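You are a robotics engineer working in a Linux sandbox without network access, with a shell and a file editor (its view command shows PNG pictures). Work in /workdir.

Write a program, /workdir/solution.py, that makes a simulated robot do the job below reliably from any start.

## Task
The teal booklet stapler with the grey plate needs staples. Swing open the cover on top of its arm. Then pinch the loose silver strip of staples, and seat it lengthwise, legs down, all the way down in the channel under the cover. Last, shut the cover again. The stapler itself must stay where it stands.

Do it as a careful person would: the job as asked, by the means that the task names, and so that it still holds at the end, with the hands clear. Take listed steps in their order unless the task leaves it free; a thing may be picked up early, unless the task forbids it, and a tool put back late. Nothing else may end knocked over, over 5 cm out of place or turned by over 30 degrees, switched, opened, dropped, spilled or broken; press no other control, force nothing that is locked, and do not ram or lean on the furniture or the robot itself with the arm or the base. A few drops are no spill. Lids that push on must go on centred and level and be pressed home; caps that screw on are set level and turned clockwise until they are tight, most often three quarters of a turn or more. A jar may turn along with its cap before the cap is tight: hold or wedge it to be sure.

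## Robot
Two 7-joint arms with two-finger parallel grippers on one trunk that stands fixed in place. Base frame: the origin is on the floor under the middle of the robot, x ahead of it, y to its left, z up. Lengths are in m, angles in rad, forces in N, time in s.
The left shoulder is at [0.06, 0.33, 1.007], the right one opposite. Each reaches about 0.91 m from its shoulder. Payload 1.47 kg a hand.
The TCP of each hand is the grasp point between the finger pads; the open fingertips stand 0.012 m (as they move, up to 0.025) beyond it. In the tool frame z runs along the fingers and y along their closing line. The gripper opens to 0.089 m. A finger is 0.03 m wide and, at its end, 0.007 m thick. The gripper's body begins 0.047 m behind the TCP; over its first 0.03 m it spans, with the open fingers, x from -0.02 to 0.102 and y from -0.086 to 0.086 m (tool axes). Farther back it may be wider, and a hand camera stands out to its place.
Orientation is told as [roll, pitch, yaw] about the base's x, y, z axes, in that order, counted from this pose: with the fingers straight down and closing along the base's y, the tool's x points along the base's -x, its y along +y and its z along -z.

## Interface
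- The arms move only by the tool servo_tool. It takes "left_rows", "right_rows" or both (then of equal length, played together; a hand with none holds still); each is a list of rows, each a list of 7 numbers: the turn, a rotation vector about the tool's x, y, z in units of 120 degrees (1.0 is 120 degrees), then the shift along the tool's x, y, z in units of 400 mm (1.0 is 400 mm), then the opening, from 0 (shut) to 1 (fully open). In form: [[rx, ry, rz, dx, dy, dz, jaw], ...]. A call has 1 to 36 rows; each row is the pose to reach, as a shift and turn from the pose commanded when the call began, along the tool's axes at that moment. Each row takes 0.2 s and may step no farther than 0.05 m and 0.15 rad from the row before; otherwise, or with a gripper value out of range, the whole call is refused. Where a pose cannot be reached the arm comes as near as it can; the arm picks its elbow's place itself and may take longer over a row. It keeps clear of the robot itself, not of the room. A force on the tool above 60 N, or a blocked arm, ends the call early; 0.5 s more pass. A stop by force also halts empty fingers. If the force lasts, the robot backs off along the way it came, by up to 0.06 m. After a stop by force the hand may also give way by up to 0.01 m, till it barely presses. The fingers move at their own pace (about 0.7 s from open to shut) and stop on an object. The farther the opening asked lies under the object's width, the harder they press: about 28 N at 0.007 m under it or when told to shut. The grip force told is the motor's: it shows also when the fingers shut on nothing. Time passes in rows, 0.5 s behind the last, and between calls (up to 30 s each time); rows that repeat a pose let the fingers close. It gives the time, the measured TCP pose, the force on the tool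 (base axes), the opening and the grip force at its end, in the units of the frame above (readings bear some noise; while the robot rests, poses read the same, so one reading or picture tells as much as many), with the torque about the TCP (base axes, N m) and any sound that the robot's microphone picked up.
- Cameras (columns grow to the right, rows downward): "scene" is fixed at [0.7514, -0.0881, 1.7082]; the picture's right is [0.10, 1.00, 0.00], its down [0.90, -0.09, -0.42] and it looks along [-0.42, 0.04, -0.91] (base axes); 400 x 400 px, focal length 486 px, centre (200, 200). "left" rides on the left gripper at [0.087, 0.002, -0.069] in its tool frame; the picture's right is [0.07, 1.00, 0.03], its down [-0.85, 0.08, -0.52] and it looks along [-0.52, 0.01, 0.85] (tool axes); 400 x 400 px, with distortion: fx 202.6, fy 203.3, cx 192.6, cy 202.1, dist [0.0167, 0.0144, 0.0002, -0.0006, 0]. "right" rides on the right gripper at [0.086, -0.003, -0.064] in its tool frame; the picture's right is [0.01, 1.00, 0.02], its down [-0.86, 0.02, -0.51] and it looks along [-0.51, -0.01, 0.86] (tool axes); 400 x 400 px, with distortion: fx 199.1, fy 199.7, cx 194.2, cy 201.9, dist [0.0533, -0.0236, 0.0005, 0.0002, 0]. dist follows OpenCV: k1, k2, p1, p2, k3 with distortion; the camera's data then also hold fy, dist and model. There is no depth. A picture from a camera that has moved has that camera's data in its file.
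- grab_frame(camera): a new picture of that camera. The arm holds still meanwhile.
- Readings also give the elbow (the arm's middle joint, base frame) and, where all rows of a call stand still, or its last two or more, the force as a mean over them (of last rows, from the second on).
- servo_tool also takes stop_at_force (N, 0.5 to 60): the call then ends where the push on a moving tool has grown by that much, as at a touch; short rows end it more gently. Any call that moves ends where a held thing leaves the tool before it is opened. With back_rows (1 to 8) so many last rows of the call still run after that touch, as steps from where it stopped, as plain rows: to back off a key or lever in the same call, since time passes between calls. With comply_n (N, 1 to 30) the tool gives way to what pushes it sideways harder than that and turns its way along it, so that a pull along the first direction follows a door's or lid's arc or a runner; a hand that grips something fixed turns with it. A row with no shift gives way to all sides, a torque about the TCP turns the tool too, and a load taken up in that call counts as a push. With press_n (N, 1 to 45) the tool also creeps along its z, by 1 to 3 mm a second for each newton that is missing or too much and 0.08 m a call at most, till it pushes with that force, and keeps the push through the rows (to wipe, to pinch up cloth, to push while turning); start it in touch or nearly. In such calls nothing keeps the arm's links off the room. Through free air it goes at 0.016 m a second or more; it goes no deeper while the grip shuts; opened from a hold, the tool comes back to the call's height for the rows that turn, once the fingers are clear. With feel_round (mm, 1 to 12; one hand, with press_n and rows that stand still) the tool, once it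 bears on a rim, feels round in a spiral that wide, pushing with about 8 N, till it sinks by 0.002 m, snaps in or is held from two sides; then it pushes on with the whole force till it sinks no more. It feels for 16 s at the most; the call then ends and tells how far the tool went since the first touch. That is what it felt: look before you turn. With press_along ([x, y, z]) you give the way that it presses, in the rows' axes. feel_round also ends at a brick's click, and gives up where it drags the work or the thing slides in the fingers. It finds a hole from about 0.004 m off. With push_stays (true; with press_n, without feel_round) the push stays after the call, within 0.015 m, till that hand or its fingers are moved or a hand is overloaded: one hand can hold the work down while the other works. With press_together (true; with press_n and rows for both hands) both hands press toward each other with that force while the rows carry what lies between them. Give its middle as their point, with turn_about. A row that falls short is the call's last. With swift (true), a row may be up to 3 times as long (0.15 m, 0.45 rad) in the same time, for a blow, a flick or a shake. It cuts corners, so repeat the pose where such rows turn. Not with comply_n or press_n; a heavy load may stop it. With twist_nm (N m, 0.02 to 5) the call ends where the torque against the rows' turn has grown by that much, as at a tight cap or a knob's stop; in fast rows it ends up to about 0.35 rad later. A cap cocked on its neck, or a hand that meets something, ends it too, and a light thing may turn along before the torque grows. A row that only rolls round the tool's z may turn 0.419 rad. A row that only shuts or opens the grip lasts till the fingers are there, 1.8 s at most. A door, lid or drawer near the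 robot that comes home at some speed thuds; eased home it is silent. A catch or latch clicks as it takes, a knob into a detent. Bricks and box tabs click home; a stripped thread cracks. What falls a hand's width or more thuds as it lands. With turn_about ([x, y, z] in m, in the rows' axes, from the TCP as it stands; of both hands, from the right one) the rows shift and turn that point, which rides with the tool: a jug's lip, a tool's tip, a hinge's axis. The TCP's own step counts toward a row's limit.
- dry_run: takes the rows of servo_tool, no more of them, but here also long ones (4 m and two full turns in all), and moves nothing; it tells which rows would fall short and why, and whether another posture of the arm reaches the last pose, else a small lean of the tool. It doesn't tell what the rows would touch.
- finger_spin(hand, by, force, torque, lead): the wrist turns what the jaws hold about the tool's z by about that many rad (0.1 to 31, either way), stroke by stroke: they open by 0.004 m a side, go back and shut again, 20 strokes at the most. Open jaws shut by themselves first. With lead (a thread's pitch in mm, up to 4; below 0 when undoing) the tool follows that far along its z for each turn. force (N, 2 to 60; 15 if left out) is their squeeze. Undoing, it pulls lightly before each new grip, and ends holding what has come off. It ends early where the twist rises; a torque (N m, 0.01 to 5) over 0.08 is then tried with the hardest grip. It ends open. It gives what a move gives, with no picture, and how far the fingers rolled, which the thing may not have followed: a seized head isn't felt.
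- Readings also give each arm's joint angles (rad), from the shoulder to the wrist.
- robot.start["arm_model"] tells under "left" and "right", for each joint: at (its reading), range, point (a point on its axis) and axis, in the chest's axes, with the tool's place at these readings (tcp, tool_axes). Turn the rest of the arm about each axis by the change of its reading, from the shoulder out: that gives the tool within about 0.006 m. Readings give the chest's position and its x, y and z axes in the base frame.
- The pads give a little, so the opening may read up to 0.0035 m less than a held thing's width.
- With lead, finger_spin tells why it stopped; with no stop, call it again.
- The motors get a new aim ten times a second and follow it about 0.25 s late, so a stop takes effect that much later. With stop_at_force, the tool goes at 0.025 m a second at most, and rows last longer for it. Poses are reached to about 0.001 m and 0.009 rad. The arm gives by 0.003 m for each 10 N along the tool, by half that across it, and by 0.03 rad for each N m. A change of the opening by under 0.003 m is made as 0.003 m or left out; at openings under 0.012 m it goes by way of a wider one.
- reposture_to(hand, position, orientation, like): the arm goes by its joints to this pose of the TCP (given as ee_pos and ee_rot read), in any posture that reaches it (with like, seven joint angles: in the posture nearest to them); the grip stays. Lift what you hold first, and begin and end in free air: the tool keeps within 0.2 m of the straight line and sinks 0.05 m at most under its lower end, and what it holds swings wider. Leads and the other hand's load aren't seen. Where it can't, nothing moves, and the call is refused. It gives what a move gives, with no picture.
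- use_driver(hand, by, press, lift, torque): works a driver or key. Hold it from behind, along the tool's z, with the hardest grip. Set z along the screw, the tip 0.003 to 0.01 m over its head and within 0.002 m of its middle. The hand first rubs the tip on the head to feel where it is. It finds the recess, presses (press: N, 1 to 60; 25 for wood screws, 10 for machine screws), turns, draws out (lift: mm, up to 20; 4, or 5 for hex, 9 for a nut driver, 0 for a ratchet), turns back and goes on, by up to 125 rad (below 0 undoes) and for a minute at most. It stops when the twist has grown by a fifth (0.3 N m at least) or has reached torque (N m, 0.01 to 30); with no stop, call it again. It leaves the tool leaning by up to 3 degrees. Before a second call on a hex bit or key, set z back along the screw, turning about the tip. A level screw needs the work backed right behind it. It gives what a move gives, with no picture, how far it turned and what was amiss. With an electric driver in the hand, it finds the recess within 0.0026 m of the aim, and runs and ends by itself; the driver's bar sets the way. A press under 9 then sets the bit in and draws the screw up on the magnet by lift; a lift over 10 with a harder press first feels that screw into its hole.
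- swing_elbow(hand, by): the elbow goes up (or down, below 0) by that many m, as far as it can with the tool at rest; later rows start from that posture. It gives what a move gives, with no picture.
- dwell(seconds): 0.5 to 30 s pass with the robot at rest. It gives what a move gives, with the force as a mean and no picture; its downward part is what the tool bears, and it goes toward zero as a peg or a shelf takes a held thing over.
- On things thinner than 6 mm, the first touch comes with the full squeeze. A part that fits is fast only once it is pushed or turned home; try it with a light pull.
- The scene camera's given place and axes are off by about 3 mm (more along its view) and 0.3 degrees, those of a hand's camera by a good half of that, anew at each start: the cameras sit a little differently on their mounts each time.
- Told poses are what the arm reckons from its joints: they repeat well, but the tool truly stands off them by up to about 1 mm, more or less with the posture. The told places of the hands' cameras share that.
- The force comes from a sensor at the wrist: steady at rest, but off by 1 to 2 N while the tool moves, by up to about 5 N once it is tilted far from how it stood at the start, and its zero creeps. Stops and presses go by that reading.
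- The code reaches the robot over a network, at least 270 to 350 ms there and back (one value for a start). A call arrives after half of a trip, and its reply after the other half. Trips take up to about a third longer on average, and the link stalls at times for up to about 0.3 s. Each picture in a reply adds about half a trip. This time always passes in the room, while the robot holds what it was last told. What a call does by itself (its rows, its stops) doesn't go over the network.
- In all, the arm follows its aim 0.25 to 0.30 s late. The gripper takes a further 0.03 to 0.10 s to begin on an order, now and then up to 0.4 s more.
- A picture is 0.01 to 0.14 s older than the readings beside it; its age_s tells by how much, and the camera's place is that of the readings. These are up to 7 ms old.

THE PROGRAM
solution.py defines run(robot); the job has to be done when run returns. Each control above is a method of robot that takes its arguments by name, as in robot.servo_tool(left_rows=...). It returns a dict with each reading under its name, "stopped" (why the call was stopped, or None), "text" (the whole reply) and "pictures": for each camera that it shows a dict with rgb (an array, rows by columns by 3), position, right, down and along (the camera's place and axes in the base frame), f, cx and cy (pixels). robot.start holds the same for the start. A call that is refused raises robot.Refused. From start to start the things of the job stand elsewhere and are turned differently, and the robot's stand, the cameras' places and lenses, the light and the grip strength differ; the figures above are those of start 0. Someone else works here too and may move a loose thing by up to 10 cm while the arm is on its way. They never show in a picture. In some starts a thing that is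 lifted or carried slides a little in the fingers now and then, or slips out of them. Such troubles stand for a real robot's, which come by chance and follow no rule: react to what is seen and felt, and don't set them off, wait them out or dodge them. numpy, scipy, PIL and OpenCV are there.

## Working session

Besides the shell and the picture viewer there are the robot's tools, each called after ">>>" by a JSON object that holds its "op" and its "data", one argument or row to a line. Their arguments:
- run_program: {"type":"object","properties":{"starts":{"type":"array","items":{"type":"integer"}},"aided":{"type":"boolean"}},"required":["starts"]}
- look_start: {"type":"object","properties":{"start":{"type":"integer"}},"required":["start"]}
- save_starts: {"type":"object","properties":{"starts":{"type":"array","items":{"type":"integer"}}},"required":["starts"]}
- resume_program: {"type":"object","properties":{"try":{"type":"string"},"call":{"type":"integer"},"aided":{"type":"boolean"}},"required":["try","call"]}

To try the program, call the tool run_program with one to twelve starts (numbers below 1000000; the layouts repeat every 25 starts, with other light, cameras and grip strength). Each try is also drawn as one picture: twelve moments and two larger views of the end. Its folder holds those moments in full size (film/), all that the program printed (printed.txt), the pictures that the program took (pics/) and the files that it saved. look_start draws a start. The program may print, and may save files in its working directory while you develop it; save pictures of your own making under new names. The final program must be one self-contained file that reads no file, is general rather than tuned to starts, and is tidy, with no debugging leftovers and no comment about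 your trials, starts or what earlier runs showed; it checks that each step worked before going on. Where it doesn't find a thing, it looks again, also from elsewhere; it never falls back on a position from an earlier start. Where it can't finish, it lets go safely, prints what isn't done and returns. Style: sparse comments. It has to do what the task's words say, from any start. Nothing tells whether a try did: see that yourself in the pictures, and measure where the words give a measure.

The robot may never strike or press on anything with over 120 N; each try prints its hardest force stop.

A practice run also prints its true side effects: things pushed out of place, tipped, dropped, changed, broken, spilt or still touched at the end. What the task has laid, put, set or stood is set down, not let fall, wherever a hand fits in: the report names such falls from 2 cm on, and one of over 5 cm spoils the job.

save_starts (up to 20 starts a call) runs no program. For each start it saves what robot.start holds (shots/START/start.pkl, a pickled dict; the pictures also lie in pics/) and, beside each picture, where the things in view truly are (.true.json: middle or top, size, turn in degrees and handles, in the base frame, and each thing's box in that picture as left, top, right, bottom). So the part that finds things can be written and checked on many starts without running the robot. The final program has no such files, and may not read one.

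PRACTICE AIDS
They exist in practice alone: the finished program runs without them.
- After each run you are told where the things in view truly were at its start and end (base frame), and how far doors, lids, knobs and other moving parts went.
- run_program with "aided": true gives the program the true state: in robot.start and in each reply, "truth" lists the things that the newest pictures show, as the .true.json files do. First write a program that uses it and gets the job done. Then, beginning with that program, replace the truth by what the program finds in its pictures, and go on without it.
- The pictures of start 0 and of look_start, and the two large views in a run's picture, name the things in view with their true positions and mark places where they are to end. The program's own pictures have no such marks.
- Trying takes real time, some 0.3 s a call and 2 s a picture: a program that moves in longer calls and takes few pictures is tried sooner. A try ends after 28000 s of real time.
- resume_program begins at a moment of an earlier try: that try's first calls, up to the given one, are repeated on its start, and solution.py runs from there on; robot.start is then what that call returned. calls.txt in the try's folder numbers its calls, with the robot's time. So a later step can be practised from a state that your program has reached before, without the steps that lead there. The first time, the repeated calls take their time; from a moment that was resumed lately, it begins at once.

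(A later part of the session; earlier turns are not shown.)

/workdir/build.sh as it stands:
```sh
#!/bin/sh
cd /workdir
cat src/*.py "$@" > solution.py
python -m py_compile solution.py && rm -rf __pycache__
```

```bash
cd /workdir; for d in $(ls runs | sort -V); do f=runs/$d/printed.txt; if [ -f $f ] && grep -q "tilt\| IN" $f; then echo "$d: $(tr '\n' ' ' < $f | cut -c1-330)"; fi; done | tail -45
```

```text
003_start0: {'stapler cover': {'name': 'stapler cover', 'centre': [0.576, -0.078, 0.885], 'handles': [[0.645, -0.077, 0.919]], 'moves': 'turns', 'axis': [0.01, -1.0, 0.0], 'pivot': [0.507, -0.079, 0.849], 'now': 16.0, 'shut_open': [0.0, 100.0]}, 'strip of staples': {'name': 'strip of staples', 'centre': [0.545, 0.081, 0.804], 'size': [0.052
004_start0:  l t 2.4 p [0.2995 0.3999 1.1499] e [-0.5 -0.1 -0.1] re [-0.003  0.     0.   ] f [ 0.1 -0.2  0.1] tq [0.01 0.03 0.01] op 0.0889 0.0 m 0.222 v1 r t 5.0 p [ 0.5495 -0.0832  0.9829] e [ 0.2 -0.4 -1.1] re [ 0.001  0.    -0.   ] f [-0.3 -0.3 -0.2] tq [ 0.03 -0.03  0.  ] op 0.0889 0.2 m 0.127 v2 r t 9.1 p [ 0.5923 -0.0511  0.9666] e [
007_start3:  l t 3.1 p [0.3486 0.1779 1.2299] e [-0.2  0.1  0.1] re [ 0.002 -0.     0.001] f [ 0.2  0.1 -0.4] tq [-0.02  0.04  0.  ] op 0.0888 0.0 m 0.116 s1 l t 6.3 p [0.5073 0.213  0.9508] e [-0.3  0.5 -0.7] re [-0.004  0.003  0.004] f [-0.1  0.3  0. ] tq [-0.04 -0.02 -0.01] op 0.0888 0.1 m 0.218 s2 l t 8.2 p [0.4471 0.228  0.8493] e [-0.
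066_start28: x36 cov2.5 arm-0.0 37 | x41 cov2.5 arm-0.0 53 53 IN IN IN IN IN IN IN IN IN | 
067_start28: down [-0.2 -2.   3.4] cov1.8 arm-0.0 95 | k1 cov1.8 arm-0.0 95 | k2 cov1.8 arm-0.0 95 | k3 cov1.5 arm-0.0 95 | k4 cov1.7 arm-0.0 94 | k5 cov1.7 arm-0.0 IN | 
071_start20: down f37 cov97 tilt12 102 | open 0.0196 102/0/-7,0 cov99 tilt13 102 | d7.8 cov99 tilt13 102 | d7.3 cov99 tilt13 102 | d6.8 cov99 tilt13 102 | d6.4 cov99 tilt13 102 | d6.2 cov99 tilt13 102 | d5.7 cov99 tilt13 102 | d4.6 cov99 tilt13 102 | d4.6 cov99 tilt13 102 | d3.9 cov99 tilt13 103 | d3.7 cov99 tilt13 103 | d3.2 cov99 tilt13 10
072_start0: down f34 cov98 tilt12 99 | open 0.0191 100/1/-8,0 cov98 tilt12 100 | d6.6 cov98 tilt13 100 | d6.5 cov98 tilt13 100 | d5.6 cov98 tilt13 100 | d5.3 cov98 tilt13 101 | d4.6 cov98 tilt13 101 | d4.3 cov98 tilt14 101 | d3.6 cov98 tilt14 100 | d3.2 cov98 tilt14 100 | d3.1 cov98 tilt13 100 | d2.7 cov98 tilt13 100 | d2.5 cov98 tilt13 100
073_start20: open 0.0181 78/0/-16,5 f26 cov97 tilt10 78 | a0.4 cov97 tilt11 78 | a-0.0 cov98 tilt11 78 | a-0.0 cov98 tilt11 78 | a-0.0 cov98 tilt11 78 | a-0.0 cov98 tilt11 78 | a-0.0 cov98 tilt11 78 | a-0.0 cov98 tilt11 79 | a-0.0 cov98 tilt11 79 | a-0.0 cov98 tilt11 79 | a-0.0 cov98 tilt11 79 | 
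074_start0: open 0.0183 81/-3/-18,1 f29 cov98 tilt8 81 | a1.9 cov98 tilt9 81 | a0.9 cov98 tilt10 82 | a0.1 cov98 tilt11 83 | a-0.0 cov98 tilt11 83 | a-0.0 cov98 tilt11 82 | a-0.0 cov98 tilt11 82 | a-0.0 cov98 tilt11 82 | a-0.0 cov98 tilt11 82 | a-0.0 cov98 tilt11 82 | a-0.0 cov98 tilt11 82 | 
075_start5: open 0.0180 58/-1/-15,-3 f25 cov95 tilt10 58 | a0.6 cov95 tilt10 58 | a-0.0 cov95 tilt11 58 | a-0.0 cov95 tilt11 58 | a-0.0 cov95 tilt11 58 | a-0.0 cov95 tilt11 47 29 29 29 | 
076_start5: 114/0/-6,0 pinned 0.0000 71/1/-15,-2 f3 cov96 tilt11 71 | dragged 86/0/-15,-2 f[-1.   0.   1.1] cov96 tilt11 86 | f0.2 cov96 tilt11 86 | f0.2 cov96 tilt11 86 | f0.3 cov96 tilt11 86 | f-0.0 cov96 tilt11 86 | f0.1 cov96 tilt11 86 | f0.2 cov96 tilt11 86 | f0.2 cov96 tilt11 86 | f0.2 cov96 tilt11 86 | f0.3 cov96 tilt11 86 | 86/0/-15
077_start12: 114/0/-5,0 pinned 0.0000 56/0/-14,-5 f5 cov98 tilt11 56 | dragged 94/1/-14,-3 f[-0.4  0.4  1.1] cov98 tilt11 94 | f0.4 cov98 tilt11 93 94 94 94 | f0.1 cov98 tilt11 29 | 29/2/-14,0 29/2/-14,0 
078_start12: 115/-1/-5,0 pinned 0.0000 34/-1/-15,0 f4 cov98 tilt11 34 | 34/-1/-15,0 29/-2/-14,0 
079_start17: 115/1/-5,1 pinned 0.0000 53/0/-13,0 f4 cov98 tilt11 53 54 54 54 | dragged 54/1/-14,0 f[-2.2  0.   3.8] cov98 tilt11 54 | lifted 30/0/-14,0 f[-0.2  0.3 -0.2] cov98 tilt11 30 | 30/0/-14,0 30/0/-14,0 
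080_start3: 113/-1/-6,0 pinned 0.0000 52/-2/-14,0 f4 cov97 tilt11 52 | dragged 53/-2/-12,0 f[-1.5 -0.5  3.4] cov97 tilt5 53 | lifted 29/-2/-15,0 f[0.1 0.  0.2] cov97 tilt11 29 | 29/-2/-15,0 29/-2/-15,0 
081_start2: 114/-1/-5,0 pinned 0.0000 29/-1/-14,0 f9 cov100 tilt11 29 | 29/-1/-14,0 29/-1/-14,0 
082_start12: table 0.5 corner [-0.   0.1  2.1] 0.0519 [ 0.9 -0.3  2. ] 90/0/-1,0 down 90/-2/-15,0 [0.7 0.2 0. ] open 86/-1/-15,0 cov98 tilt11 86 | pushed 92/-1/-14,1 cov98 tilt11 92 | back 88/-1/-14,1 cov98 tilt11 88 | 
083_start3: table 0.1 corner [0.3 0.2 1.1] 0.052 [0.  0.1 0.1] 89/1/0,1 down 89/0/-14,0 [ 0.1 -1.   0.6] open 85/0/-14,0 cov97 tilt11 85 | pushed 91/0/-15,-1 cov97 tilt11 91 | back 88/0/-14,-1 cov97 tilt11 88 | 
084_start5: table 0.1 corner [-0.2 -0.4  1.4] 0.0518 [-0.8  0.9 -0.8] 90/0/-1,0 down 90/-1/-14,0 [-1.   1.  -0.3] open 90/-1/-14,0 cov95 tilt11 90 | pushed 92/-1/-14,-1 cov95 tilt11 92 | back 92/-1/-14,-1 cov95 tilt11 92 | 
085_start12: gap [0. 0. 0.] [-3.6  3.2 39.8] 10.6 [ 0.1 -0.3 -0.4] arm -0.0 cov 2.6 30/0/-14,-4 []  cov3 tilt11 30 | 
086_start7: {'stopped': None, 'text': 'every row is in reach', 'every row is in reach': '', 'truth': [{'name': 'stapler cover', 'centre': [0.58, -0.116, 0.854], 'handles': [[0.655, -0.112, 0.868]], 'moves': 'turns', 'axis': [0.06, -1.0, 0.0], 'pivot': [0.503, -0.12, 0.838], 'now': -0.0, 'shut_open': [0.0, 100.0]}, {'name': 'strip of staples
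087_start3: {'name': 'strip of staples', 'centre': [0.465, 0.22, 0.808], 'size': [0.052, 0.013, 0.006], 'yaw': 164.0, 'tilt': 0, 'foot_top_z': [0.805, 0.811]} {'name': 'strip of staples', 'centre': [0.464, 0.217, 0.811], 'size': [0.052, 0.013, 0.006], 'yaw': 164.0, 'tilt': 90, 'foot_top_z': [0.805, 0.817]} {'name': 'strip of staples', 'cent
106_start8: plate held [ 0.5 -0.6 10.3] cov3 tilt11 98 | free cov3 tilt11 98 IN IN IN IN IN IN | 
```

```bash
cd /workdir; ./build.sh; awk 'length>120{print FILENAME": "FNR}' solution.py; rm -rf src_v7; cp -r src src_v7; grep -c "dev only\|pickle\|open(" solution.py; wc -l solution.py
```

```text
0
1470 solution.py
```

>>> {"op": "run_program", "data": {
  "starts": [624,625,626,627,628,629,630,631,632,633,634,635]
}}

```text
start 624: the program ran to its end; ended at 242 s after 137 calls; force stops 0; side effects: none; picture: runs/140_start624/film.png
truly, at the start (base frame, m): stapler cover middle [0.594, -0.101, 0.874], turned to 13.4 degrees (shut 0.0, open 100.0); strip of staples middle [0.674, 0.276, 0.795], turned 81.0 degrees; stapler magazine top [0.61, -0.102, 0.839], turned 90.0 degrees; stapler arm middle [0.61, -0.102, 0.839], turned to -0.0 degrees (shut 0.0, open 11.0)
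truly, at the end (base frame, m): stapler cover middle [0.595, -0.102, 0.856], turned to -0.0 degrees (shut 0.0, open 100.0); strip of staples middle [0.549, -0.1, 0.832], turned 0.0 degrees; stapler magazine top [0.604, -0.102, 0.839], turned 90.0 degrees
truly, parts that move: stapler cover turns from 0 (shut) to 100 (open) degrees: 13.4 at the start, -0 to 93.9 on the way, -0 at the end; stapler arm turns from 0 (shut) to 11 (open) degrees: -0 at the start, -0 to 10 on the way, -0 at the end; postal scale tare button slides from 0 (shut) to 2 (open) mm: -0 at the start, -0 to -0 on the way, -0 at the end; tag punch lever turns from 0 (shut) to 22 (open) degrees: -0 at the start, -0 to -0 on the way, -0 at the end; embosser lever turns from 0 (shut) to 20 (open) degrees: -0 at the start, -0 to -0 on the way, -0 at the end; bag sealer time dial turns from -90 (shut) to 90 (open) degrees: -90 at the start, -90 to -90 on the way, -90 at the end
The stapler is loaded and shut.

start 625: the program ran to its end; ended at 221 s after 127 calls; force stops 0; side effects: none; picture: runs/140_start625/film.png
truly, at the start (base frame, m): stapler cover middle [0.576, -0.078, 0.885], turned to 16.0 degrees (shut 0.0, open 100.0); strip of staples middle [0.545, 0.081, 0.804], turned 35.0 degrees; stapler magazine top [0.594, -0.078, 0.848], turned 91.0 degrees
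truly, at the end (base frame, m): stapler cover middle [0.584, -0.077, 0.865], turned to -0.0 degrees (shut 0.0, open 100.0); strip of staples middle [80.638, 17.039, -99.996], turned 0.0 degrees; stapler magazine top [0.594, -0.077, 0.848], turned 90.0 degrees; book middle [0.593, -0.373, 0.901], turned -178.0 degrees
truly, parts that move: stapler cover turns from 0 (shut) to 100 (open) degrees: 16 at the start, -0 to 99.2 on the way, -0 at the end; stapler arm turns from 0 (shut) to 11 (open) degrees: -0 at the start, -0 to -0 on the way, -0 at the end; embosser lever turns from 0 (shut) to 20 (open) degrees: -0 at the start, -0 to -0 on the way, -0 at the end; postal scale tare button slides from 0 (shut) to 2 (open) mm: -0 at the start, -0 to -0 on the way, -0 at the end; tag punch lever turns from 0 (shut) to 22 (open) degrees: -0 at the start, -0 to -0 on the way, -0 at the end
The stapler is loaded and shut.

start 626: the program ran to its end; ended at 231 s after 135 calls; force stops 0; side effects: none; picture: runs/140_start626/film.png
truly, at the start (base frame, m): stapler cover middle [0.515, -0.012, 0.879], turned to 15.4 degrees (shut 0.0, open 100.0); strip of staples middle [0.581, 0.221, 0.798], turned -114.0 degrees; stapler magazine top [0.532, -0.012, 0.843], turned 91.0 degrees; book middle [0.581, -0.261, 0.897], turned 30.0 degrees; stapler arm middle [0.532, -0.012, 0.842], turned to -0.0 degrees (shut 0.0, open 11.0)
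truly, at the end (base frame, m): stapler cover middle [0.522, -0.012, 0.86], turned to -0.0 degrees (shut 0.0, open 100.0); strip of staples middle [0.48, -0.011, 0.836], turned -179.0 degrees; stapler magazine top [0.532, -0.012, 0.843], turned 91.0 degrees; book middle [0.581, -0.261, 0.897], turned 30.0 degrees; bottle of craft paint middle [0.616, 0.378, 0.843], turned -78.0 degrees
truly, parts that move: stapler cover turns from 0 (shut) to 100 (open) degrees: 15.4 at the start, -0 to 99.1 on the way, -0 at the end; stapler arm turns from 0 (shut) to 11 (open) degrees: -0 at the start, -0 to 0.3 on the way, -0 at the end; embosser lever turns from 0 (shut) to 20 (open) degrees: -0 at the start, -0 to -0 on the way, -0 at the end; postal scale tare button slides from 0 (shut) to 2 (open) mm: -0 at the start, -0 to -0 on the way, -0 at the end; tag punch lever turns from 0 (shut) to 22 (open) degrees: -0 at the start, -0 to -0 on the way, -0 at the end
The stapler is loaded and shut.

start 627: the program ran to its end; ended at 238 s after 137 calls; force stops 0; side effects: none; picture: runs/140_start627/film.png
truly, at the start (base frame, m): stapler cover middle [0.574, -0.035, 0.883], turned to 17.4 degrees (shut 0.0, open 100.0); strip of staples middle [0.562, 0.23, 0.8], turned -40.0 degrees; stapler magazine top [0.592, -0.032, 0.844], turned 98.0 degrees; stapler arm middle [0.592, -0.032, 0.843], turned to -0.0 degrees (shut 0.0, open 11.0); bottle of craft paint middle [0.64, -0.235, 0.847], turned -174.0 degrees
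truly, at the end (base frame, m): stapler cover middle [0.582, -0.033, 0.861], turned to -0.0 degrees (shut 0.0, open 100.0); strip of staples middle [0.537, -0.038, 0.836], turned -172.0 degrees; stapler magazine top [0.592, -0.032, 0.844], turned 98.0 degrees; blank mug middle [0.63, 0.416, 0.844], turned 1.0 degrees
truly, parts that move: stapler cover turns from 0 (shut) to 100 (open) degrees: 17.4 at the start, -0 to 99.6 on the way, -0 at the end; stapler arm turns from 0 (shut) to 11 (open) degrees: -0 at the start, -0 to 3 on the way, -0 at the end; postal scale tare button slides from 0 (shut) to 2 (open) mm: -0 at the start, -0 to -0 on the way, -0 at the end; tag punch lever turns from 0 (shut) to 22 (open) degrees: -0 at the start, -0 to -0 on the way, -0 at the end; embosser lever turns from 0 (shut) to 20 (open) degrees: -0 at the start, -0 to -0 on the way, -0 at the end
The stapler is loaded and shut.

start 628: the program ran to its end; ended at 218 s after 130 calls; force stops 0; side effects: none; picture: runs/140_start628/film.png
truly, at the start (base frame, m): stapler cover middle [0.502, 0.011, 0.869], turned to -0.0 degrees (shut 0.0, open 100.0); strip of staples middle [0.465, 0.22, 0.808], turned 164.0 degrees; stapler magazine top [0.511, 0.012, 0.852], turned 93.0 degrees; stapler arm middle [0.511, 0.012, 0.851], turned to -0.0 degrees (shut 0.0, open 11.0); tumbler middle [0.555, -0.251, 0.851], turned 178.0 degrees; booklet stapler middle [0.542, 0.013, 0.836], turned 93.0 degrees
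truly, at the end (base frame, m): stapler cover middle [0.498, 0.012, 0.869], turned to -0.0 degrees (shut 0.0, open 100.0); strip of staples middle [0.453, 0.011, 0.844], turned -177.0 degrees; stapler magazine top [0.508, 0.012, 0.852], turned 93.0 degrees; tumbler middle [0.555, -0.251, 0.851], turned 178.0 degrees
truly, parts that move: stapler cover turns from 0 (shut) to 100 (open) degrees: -0 at the start, -0 to 93.8 on the way, -0 at the end; stapler arm turns from 0 (shut) to 11 (open) degrees: -0 at the start, -0 to -0 on the way, -0 at the end; embosser lever turns from 0 (shut) to 20 (open) degrees: -0 at the start, -0 to -0 on the way, -0 at the end; tag punch lever turns from 0 (shut) to 22 (open) degrees: -0 at the start, -0 to -0 on the way, -0 at the end; postal scale tare button slides from 0 (shut) to 2 (open) mm: -0 at the start, -0 to -0 on the way, -0 at the end
The stapler is loaded and shut.

start 629: the program ran to its end; ended at 278 s after 166 calls; force stops 0; side effects: none; picture: runs/140_start629/film.png
truly, at the start (base frame, m): stapler cover middle [0.579, -0.121, 0.873], turned to -0.0 degrees (shut 0.0, open 100.0); strip of staples middle [0.656, 0.19, 0.812], turned -148.0 degrees; stapler magazine top [0.588, -0.121, 0.857], turned 88.0 degrees; stapler arm middle [0.588, -0.121, 0.856], turned to -0.0 degrees (shut 0.0, open 11.0); bottle of craft paint middle [0.582, 0.064, 0.86], turned 105.0 degrees
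truly, at the end (base frame, m): stapler cover middle [0.58, -0.12, 0.873], turned to -0.0 degrees (shut 0.0, open 100.0); strip of staples middle [81.304, 13.445, -99.988], turned 178.0 degrees; stapler magazine top [0.59, -0.12, 0.857], turned 88.0 degrees; book middle [0.631, 0.397, 0.92], turned 124.0 degrees
truly, parts that move: stapler cover turns from 0 (shut) to 100 (open) degrees: -0 at the start, -0 to 97.5 on the way, -0 at the end; stapler arm turns from 0 (shut) to 11 (open) degrees: -0 at the start, -0 to 0.7 on the way, -0 at the end; embosser lever turns from 0 (shut) to 20 (open) degrees: -0 at the start, -0 to -0 on the way, -0 at the end; postal scale tare button slides from 0 (shut) to 2 (open) mm: -0 at the start, -0 to -0 on the way, -0 at the end; tag punch lever turns from 0 (shut) to 22 (open) degrees: -0 at the start, -0 to -0 on the way, -0 at the end
The stapler is loaded and shut.

start 630: the program ran to its end; ended at 231 s after 133 calls; force stops 0; side effects: none; picture: runs/140_start630/film.png
truly, at the start (base frame, m): stapler cover middle [0.627, -0.083, 0.858], turned to -0.0 degrees (shut 0.0, open 100.0); strip of staples middle [0.606, 0.124, 0.797], turned -11.0 degrees; stapler magazine top [0.637, -0.084, 0.841], turned 84.0 degrees
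truly, at the end (base frame, m): stapler cover middle [0.627, -0.081, 0.858], turned to -0.0 degrees (shut 0.0, open 100.0); strip of staples middle [0.581, -0.075, 0.834], turned -5.0 degrees; stapler magazine top [0.636, -0.082, 0.841], turned 85.0 degrees; bottle of craft paint middle [0.576, -0.266, 0.844], turned -79.0 degrees
truly, parts that move: stapler cover turns from 0 (shut) to 100 (open) degrees: -0 at the start, -0 to 95.8 on the way, -0 at the end; stapler arm turns from 0 (shut) to 11 (open) degrees: -0 at the start, -0 to -0 on the way, -0 at the end; postal scale tare button slides from 0 (shut) to 2 (open) mm: -0 at the start, -0 to -0 on the way, -0 at the end; tag punch lever turns from 0 (shut) to 22 (open) degrees: -0 at the start, -0 to -0 on the way, -0 at the end; embosser lever turns from 0 (shut) to 20 (open) degrees: -0 at the start, -0 to -0 on the way, -0 at the end; bag sealer time dial turns from -90 (shut) to 90 (open) degrees: -90 at the start, -90 to -90 on the way, -90 at the end
The stapler is loaded and shut.

start 631: the program ran to its end; ended at 326 s after 174 calls; force stops 0; side effects: none; picture: runs/140_start631/film.png
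truly, at the start (base frame, m): stapler cover middle [0.551, -0.179, 0.856], turned to -0.0 degrees (shut 0.0, open 100.0); strip of staples middle [0.502, 0.11, 0.794], turned -130.0 degrees; stapler magazine top [0.56, -0.182, 0.839], turned 72.0 degrees; stapler arm middle [0.56, -0.182, 0.838], turned to -0.0 degrees (shut 0.0, open 11.0); milk jug middle [0.607, 0.295, 0.841], turned 43.0 degrees; booklet stapler middle [0.59, -0.192, 0.822], turned 72.0 degrees
truly, at the end (base frame, m): stapler cover middle [0.551, -0.179, 0.856], turned to -0.0 degrees (shut 0.0, open 100.0); strip of staples middle [81.021, 14.882, -100.006], turned -19.0 degrees; stapler magazine top [0.56, -0.182, 0.839], turned 72.0 degrees; milk jug middle [0.607, 0.295, 0.841], turned 43.0 degrees
truly, parts that move: stapler cover turns from 0 (shut) to 100 (open) degrees: -0 at the start, -0 to 96.5 on the way, -0 at the end; stapler arm turns from 0 (shut) to 11 (open) degrees: -0 at the start, -0 to 6.9 on the way, -0 at the end; embosser lever turns from 0 (shut) to 20 (open) degrees: -0 at the start, -0 to -0 on the way, -0 at the end; postal scale tare button slides from 0 (shut) to 2 (open) mm: -0 at the start, -0 to -0 on the way, -0 at the end; tag punch lever turns from 0 (shut) to 22 (open) degrees: -0 at the start, -0 to -0 on the way, -0 at the end
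The stapler is loaded and shut.

start 632: the program ran to its end; ended at 235 s after 134 calls; force stops 0; side effects: none; picture: runs/140_start632/film.png
truly, at the start (base frame, m): stapler cover middle [0.58, -0.116, 0.854], turned to -0.0 degrees (shut 0.0, open 100.0); strip of staples middle [0.805, -0.081, 0.793], turned 126.0 degrees; stapler magazine top [0.589, -0.115, 0.838], turned 93.0 degrees; can of dog food middle [0.627, 0.166, 0.844], turned -99.0 degrees; stapler arm middle [0.589, -0.115, 0.837], turned to -0.0 degrees (shut 0.0, open 11.0); booklet stapler middle [0.62, -0.114, 0.821], turned 93.0 degrees
truly, at the end (base frame, m): stapler cover middle [0.58, -0.115, 0.854], turned to -0.0 degrees (shut 0.0, open 100.0); stapler magazine top [0.59, -0.115, 0.838], turned 93.0 degrees
truly, parts that move: stapler cover turns from 0 (shut) to 100 (open) degrees: -0 at the start, -0 to 95.8 on the way, -0 at the end; stapler arm turns from 0 (shut) to 11 (open) degrees: -0 at the start, -0 to -0 on the way, -0 at the end; postal scale tare button slides from 0 (shut) to 2 (open) mm: -0 at the start, -0 to -0 on the way, -0 at the end; embosser lever turns from 0 (shut) to 20 (open) degrees: -0 at the start, -0 to -0 on the way, -0 at the end; tag punch lever turns from 0 (shut) to 22 (open) degrees: -0 at the start, -0 to -0 on the way, -0 at the end; bag sealer time dial turns from -90 (shut) to 90 (open) degrees: -90 at the start, -90 to -90 on the way, -90 at the end
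The stapler is loaded and shut.

start 633: the program ran to its end; ended at 223 s after 131 calls; force stops 0; side effects: none; picture: runs/140_start633/film.png
truly, at the start (base frame, m): stapler cover middle [0.572, -0.095, 0.878], turned to 11.0 degrees (shut 0.0, open 100.0); strip of staples middle [0.603, 0.076, 0.803], turned 66.0 degrees; stapler magazine top [0.586, -0.091, 0.847], turned 105.0 degrees; pot of basil middle [0.538, 0.32, 0.925], turned -57.0 degrees; book middle [0.528, -0.359, 0.909], turned 126.0 degrees; stapler arm middle [0.586, -0.091, 0.847], turned to -0.0 degrees (shut 0.0, open 11.0)
truly, at the end (base frame, m): stapler cover middle [0.576, -0.094, 0.864], turned to -0.0 degrees (shut 0.0, open 100.0); strip of staples middle [80.628, 16.667, -99.997], turned 15.0 degrees; stapler magazine top [0.586, -0.091, 0.847], turned 105.0 degrees; book middle [0.528, -0.359, 0.909], turned 126.0 degrees; pot of basil middle [0.538, 0.32, 0.925], turned -57.0 degrees
truly, parts that move: stapler cover turns from 0 (shut) to 100 (open) degrees: 11 at the start, -0 to 96.1 on the way, -0 at the end; stapler arm turns from 0 (shut) to 11 (open) degrees: -0 at the start, -0 to 3.2 on the way, -0 at the end; embosser lever turns from 0 (shut) to 20 (open) degrees: -0 at the start, -0 to -0 on the way, -0 at the end; postal scale tare button slides from 0 (shut) to 2 (open) mm: -0 at the start, -0 to -0 on the way, -0 at the end; tag punch lever turns from 0 (shut) to 22 (open) degrees: -0 at the start, -0 to -0 on the way, -0 at the end; bag sealer time dial turns from -90 (shut) to 90 (open) degrees: -90 at the start, -90 to -90 on the way, -90 at the end
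The stapler is loaded and shut.

start 634: the program ran to its end; ended at 377 s after 204 calls; force stops 0; side effects: none; picture: runs/140_start634/film.png
truly, at the start (base frame, m): stapler cover middle [0.575, 0.037, 0.868], turned to -0.0 degrees (shut 0.0, open 100.0); strip of staples middle [0.664, 0.309, 0.807], turned -22.0 degrees; stapler magazine top [0.585, 0.035, 0.851], turned 83.0 degrees; bottle of hardener middle [0.525, 0.199, 0.883], turned -50.0 degrees; stapler arm middle [0.585, 0.035, 0.851], turned to -0.0 degrees (shut 0.0, open 11.0)
truly, at the end (base frame, m): stapler cover middle [0.578, 0.041, 0.868], turned to -0.0 degrees (shut 0.0, open 100.0); strip of staples middle [78.423, 25.262, -99.993], turned -6.0 degrees; stapler magazine top [0.588, 0.04, 0.851], turned 83.0 degrees; bottle of hardener middle [0.525, 0.199, 0.883], turned -50.0 degrees
truly, parts that move: stapler cover turns from 0 (shut) to 100 (open) degrees: -0 at the start, -0 to 95.4 on the way, -0 at the end; stapler arm turns from 0 (shut) to 11 (open) degrees: -0 at the start, -0 to 5.3 on the way, -0 at the end; embosser lever turns from 0 (shut) to 20 (open) degrees: -0 at the start, -0 to -0 on the way, -0 at the end; postal scale tare button slides from 0 (shut) to 2 (open) mm: -0 at the start, -0 to -0 on the way, -0 at the end; tag punch lever turns from 0 (shut) to 22 (open) degrees: -0 at the start, -0 to -0 on the way, -0 at the end; bag sealer time dial turns from -90 (shut) to 90 (open) degrees: -90 at the start, -90 to -90 on the way, -90 at the end
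The strip slipped from the fingers.
The stapler is loaded and shut.

start 635: the program ran to its end; ended at 227 s after 130 calls; force stops 0; side effects: none; picture: runs/140_start635/film.png
truly, at the start (base frame, m): stapler cover middle [0.568, -0.098, 0.874], turned to -0.0 degrees (shut 0.0, open 100.0); strip of staples middle [0.547, 0.228, 0.812], turned -29.0 degrees; stapler magazine top [0.578, -0.099, 0.857], turned 83.0 degrees; stapler arm middle [0.577, -0.099, 0.856], turned to -0.0 degrees (shut 0.0, open 11.0); mug middle [0.514, -0.366, 0.857], turned -147.0 degrees; bottle of craft paint middle [0.632, 0.13, 0.855], turned -98.0 degrees; booklet stapler middle [0.608, -0.103, 0.84], turned 83.0 degrees
truly, at the end (base frame, m): stapler cover middle [0.568, -0.098, 0.874], turned to -0.0 degrees (shut 0.0, open 100.0); strip of staples middle [0.523, -0.093, 0.849], turned -10.0 degrees; stapler magazine top [0.578, -0.099, 0.857], turned 83.0 degrees; mug middle [0.514, -0.366, 0.857], turned -147.0 degrees
truly, parts that move: stapler cover turns from 0 (shut) to 100 (open) degrees: -0 at the start, -0 to 96.2 on the way, -0 at the end; stapler arm turns from 0 (shut) to 11 (open) degrees: -0 at the start, -0 to -0 on the way, -0 at the end; embosser lever turns from 0 (shut) to 20 (open) degrees: -0 at the start, -0 to -0 on the way, -0 at the end; postal scale tare button slides from 0 (shut) to 2 (open) mm: -0 at the start, -0 to -0 on the way, -0 at the end; tag punch lever turns from 0 (shut) to 22 (open) degrees: -0 at the start, -0 to -0 on the way, -0 at the end
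The stapler is loaded and shut.
```

```bash
cd /workdir; ls; wc -l solution.py src/*; ls runs | tail -20; cat runs/140_start632/printed.txt | tail -40; ls runs/140_start632
```

```text
build.sh
dev
pics
runs
shots
solution.py
src
src_v1
src_v2
src_v3
src_v4
src_v5
src_v6
src_v7
start0
  1470 solution.py
   131 src/a_geom.py
   175 src/b_stapler.py
   122 src/c_table.py
   134 src/d_strip.py
   233 src/e_hand.py
   675 src/f_job.py
  2940 total
137_start618
137_start619
137_start620
137_start621
137_start622
137_start623
138_start617
139_start617
140_start624
140_start625
140_start626
140_start627
140_start628
140_start629
140_start630
140_start631
140_start632
140_start633
140_start634
140_start635
The stapler is loaded and shut.
calls.txt
film
film.png
pics
printed.txt
solution.py
```

View /workdir/runs/140_start632/film.png

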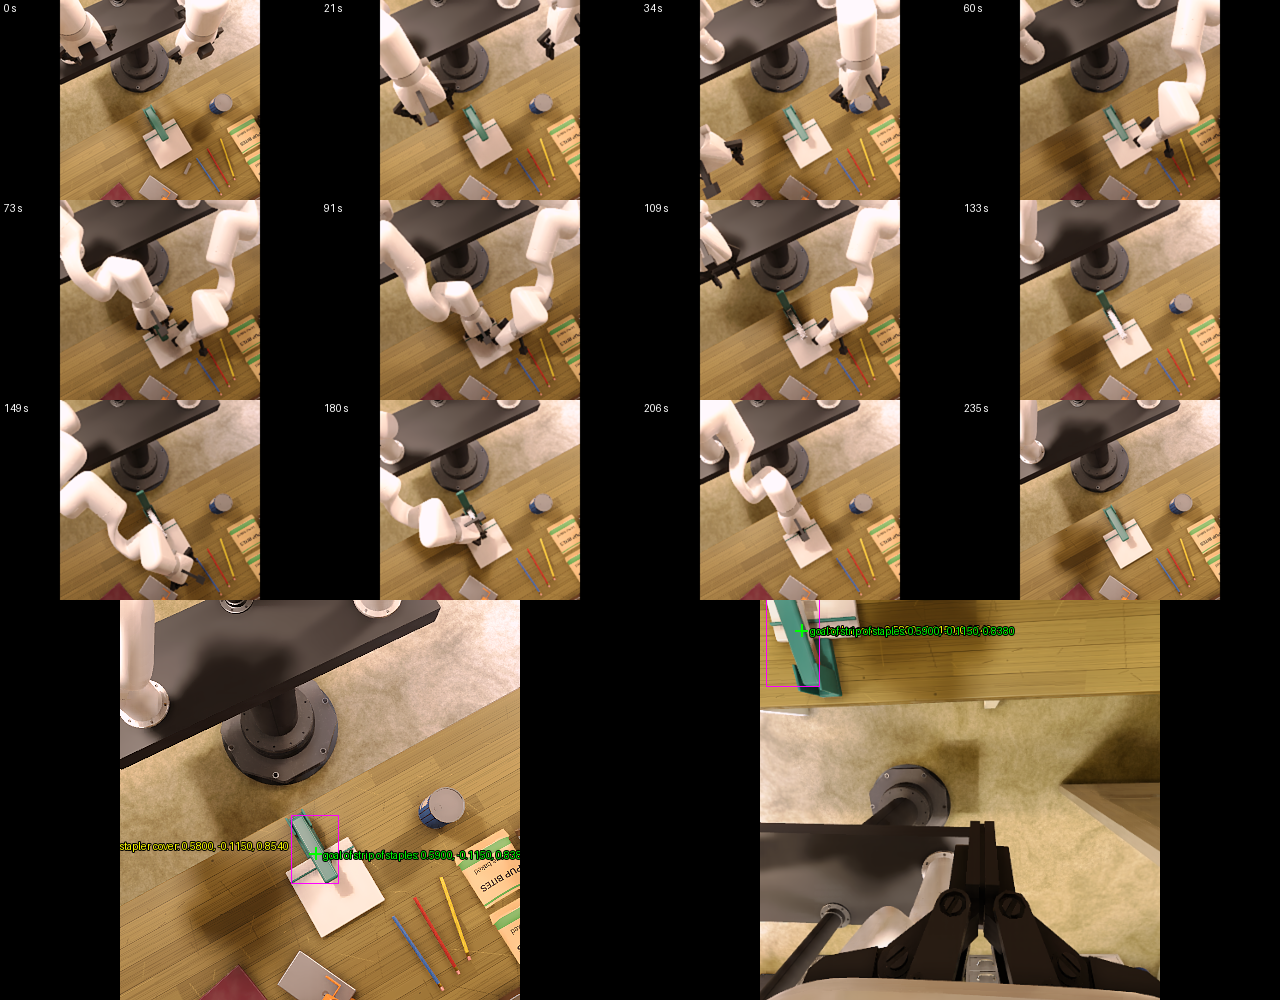

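```bash
cd /workdir; ls -lt dev | head -100; cat build.sh; ls runs | wc -l
```

```text
total 18324
-rw-r--r-- 1 agent agent   14762 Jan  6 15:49 m.png
-rw-r--r-- 1 agent agent     976 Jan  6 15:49 ease11.py
-rw-r--r-- 1 agent agent     184 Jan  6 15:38 x28.py
-rw-r--r-- 1 agent agent    2024 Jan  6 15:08 o0.txt
-rw-r--r-- 1 agent agent     473 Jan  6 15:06 o1.txt
-rw-r--r-- 1 agent agent     956 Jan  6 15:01 edge1.py
-rw-r--r-- 1 agent agent    1077 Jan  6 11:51 ease10.py
-rw-r--r-- 1 agent agent     865 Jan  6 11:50 ease9.py
-rw-r--r-- 1 agent agent     794 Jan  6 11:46 ease8.py
-rw-r--r-- 1 agent agent    1160 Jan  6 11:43 ease7.py
-rw-r--r-- 1 agent agent     268 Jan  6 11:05 x27.py
-rw-r--r-- 1 agent agent     585 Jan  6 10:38 e75.py
-rw-r--r-- 1 agent agent     321 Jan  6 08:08 e74.py
-rw-r--r-- 1 agent agent     442 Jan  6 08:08 fl.sh
-rw-r--r-- 1 agent agent     370 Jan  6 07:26 e73.py
-rw-r--r-- 1 agent agent    2096 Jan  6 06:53 e72.py
-rw-r--r-- 1 agent agent     381 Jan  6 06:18 e71.py
-rw-r--r-- 1 agent agent     103 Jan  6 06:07 x26.py
-rw-r--r-- 1 agent agent    1464 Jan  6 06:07 e70.py
-rw-r--r-- 1 agent agent     543 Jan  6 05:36 x25.py
-rw-r--r-- 1 agent agent     637 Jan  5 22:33 ease6.py
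-rw-r--r-- 1 agent agent     693 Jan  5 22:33 ease5.py
-rw-r--r-- 1 agent agent     443 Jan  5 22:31 ex33.py
-rw-r--r-- 1 agent agent    1148 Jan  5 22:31 ex32.py
-rw-r--r-- 1 agent agent     789 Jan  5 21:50 ease4.py
-rw-r--r-- 1 agent agent    1176 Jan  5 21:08 x19.py
-rw-r--r-- 1 agent agent     258 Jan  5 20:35 x24.py
-rw-r--r-- 1 agent agent     660 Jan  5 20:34 ex31.py
-rw-r--r-- 1 agent agent     675 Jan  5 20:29 ex30.py
-rw-r--r-- 1 agent agent     113 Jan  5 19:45 x23.py
-rw-r--r-- 1 agent agent    4867 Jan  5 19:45 rec.py
-rw-r--r-- 1 agent agent    1283 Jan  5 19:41 p2.py
-rw-r--r-- 1 agent agent    1684 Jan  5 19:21 p1.py
-rw-r--r-- 1 agent agent    1141 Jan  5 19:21 h5.py
-rw-r--r-- 1 agent agent     363 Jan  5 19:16 h4.py
-rw-r--r-- 1 agent agent     580 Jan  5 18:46 x22.py
-rw-r--r-- 1 agent agent    1354 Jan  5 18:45 h3.py
-rw-r--r-- 1 agent agent     681 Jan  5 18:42 h2.py
-rw-r--r-- 1 agent agent   62250 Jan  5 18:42 hollow.pkl
-rw-r--r-- 1 agent agent     988 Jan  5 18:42 h1.py
-rw-r--r-- 1 agent agent     703 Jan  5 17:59 x21.py
-rw-r--r-- 1 agent agent     934 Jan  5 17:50 x20.py
-rw-r--r-- 1 agent agent    1862 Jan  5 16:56 res2.py
-rw-r--r-- 1 agent agent    1794 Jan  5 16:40 ease.py
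-rw-r--r-- 1 agent agent     506 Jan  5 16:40 ease3.py
-rw-r--r-- 1 agent agent     138 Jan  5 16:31 ed.py
-rw-r--r-- 1 agent agent    1153 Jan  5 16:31 ease2.py
-rw-r--r-- 1 agent agent    1402 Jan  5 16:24 post2.py
-rw-r--r-- 1 agent agent     900 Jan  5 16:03 x18.py
-rw-r--r-- 1 agent agent     865 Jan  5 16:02 sh.py
-rw-r--r-- 1 agent agent    1186 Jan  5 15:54 x17.py
-rw-r--r-- 1 agent agent    1197 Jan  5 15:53 post.py
-rw-r--r-- 1 agent agent    1947 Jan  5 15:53 fk.py
-rw-r--r-- 1 agent agent     528 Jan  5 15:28 x16.py
-rw-r--r-- 1 agent agent     813 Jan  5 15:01 x15.py
-rw-r--r-- 1 agent agent     676 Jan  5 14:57 forces.py
-rw-r--r-- 1 agent agent    1089 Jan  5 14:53 x14.py
-rw-r--r-- 1 agent agent     326 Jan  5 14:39 x13.py
-rw-r--r-- 1 agent agent     436 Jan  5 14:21 x12.py
-rw-r--r-- 1 agent agent     408 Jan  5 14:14 show.py
-rw-r--r-- 1 agent agent    1472 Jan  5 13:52 x11.py
-rw-r--r-- 1 agent agent     751 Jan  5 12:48 x10.py
-rw-r--r-- 1 agent agent     490 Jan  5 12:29 x9.py
-rw-r--r-- 1 agent agent     622 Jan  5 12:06 sum.py
-rw-r--r-- 1 agent agent    1000 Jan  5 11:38 x8.py
-rw-r--r-- 1 agent agent     637 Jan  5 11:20 x7.py
-rw-r--r-- 1 agent agent    1210 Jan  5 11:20 x6.py
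-rw-r--r-- 1 agent agent    1316 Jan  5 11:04 x5.py
-rw-r--r-- 1 agent agent     724 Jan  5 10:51 x4.py
-rw-r--r-- 1 agent agent     843 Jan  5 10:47 x3.py
-rw-r--r-- 1 agent agent     572 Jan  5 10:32 x2.py
-rw-r--r-- 1 agent agent     735 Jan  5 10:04 x1.py
-rw-r--r-- 1 agent agent   81950 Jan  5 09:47 layouts.png
-rw-r--r-- 1 agent agent    1241 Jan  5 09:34 t7.py
-rw-r--r-- 1 agent agent     619 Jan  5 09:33 t8.py
-rw-r--r-- 1 agent agent    1242 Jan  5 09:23 t6.py
-rw-r--r-- 1 agent agent     787 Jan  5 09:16 ex29.py
-rw-r--r-- 1 agent agent    1645 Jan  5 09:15 t5.py
-rw-r--r-- 1 agent agent    1014 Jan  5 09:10 t4.py
-rw-r--r-- 1 agent agent    4158 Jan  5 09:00 mounts.pkl
-rw-r--r-- 1 agent agent    3421 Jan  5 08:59 cal.py
-rw-r--r-- 1 agent agent    1262 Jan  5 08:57 t3.py
-rw-r--r-- 1 agent agent     278 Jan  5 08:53 t2.py
-rw-r--r-- 1 agent agent    1425 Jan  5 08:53 data.py
-rw-r--r-- 1 agent agent     447 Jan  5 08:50 ex28.py
-rw-r--r-- 1 agent agent     796 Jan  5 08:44 ex27.py
-rw-r--r-- 1 agent agent     410 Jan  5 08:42 ex26.py
-rw-r--r-- 1 agent agent    1583 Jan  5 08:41 res.py
-rw-r--r-- 1 agent agent     629 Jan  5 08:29 ex25.py
-rw-r--r-- 1 agent agent     761 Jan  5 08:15 ex24.py
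-rw-r--r-- 1 agent agent     963 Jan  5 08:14 ex23.py
-rw-r--r-- 1 agent agent     478 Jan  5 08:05 ex22.py
-rw-r--r-- 1 agent agent     713 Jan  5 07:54 ex21.py
-rw-r--r-- 1 agent agent    1052 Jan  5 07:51 ex20.py
-rw-r--r-- 1 agent agent    1311 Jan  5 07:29 ex19.py
-rw-r--r-- 1 agent agent    1204 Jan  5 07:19 ex18.py
-rw-r--r-- 1 agent agent     788 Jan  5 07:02 ex17.py
-rw-r--r-- 1 agent agent    3559 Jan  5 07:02 mid.py
-rw-r--r-- 1 agent agent     850 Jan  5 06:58 ex16.py
#!/bin/sh
cd /workdir
cat src/*.py "$@" > solution.py
python -m py_compile solution.py && rm -rf __pycache__
317
```

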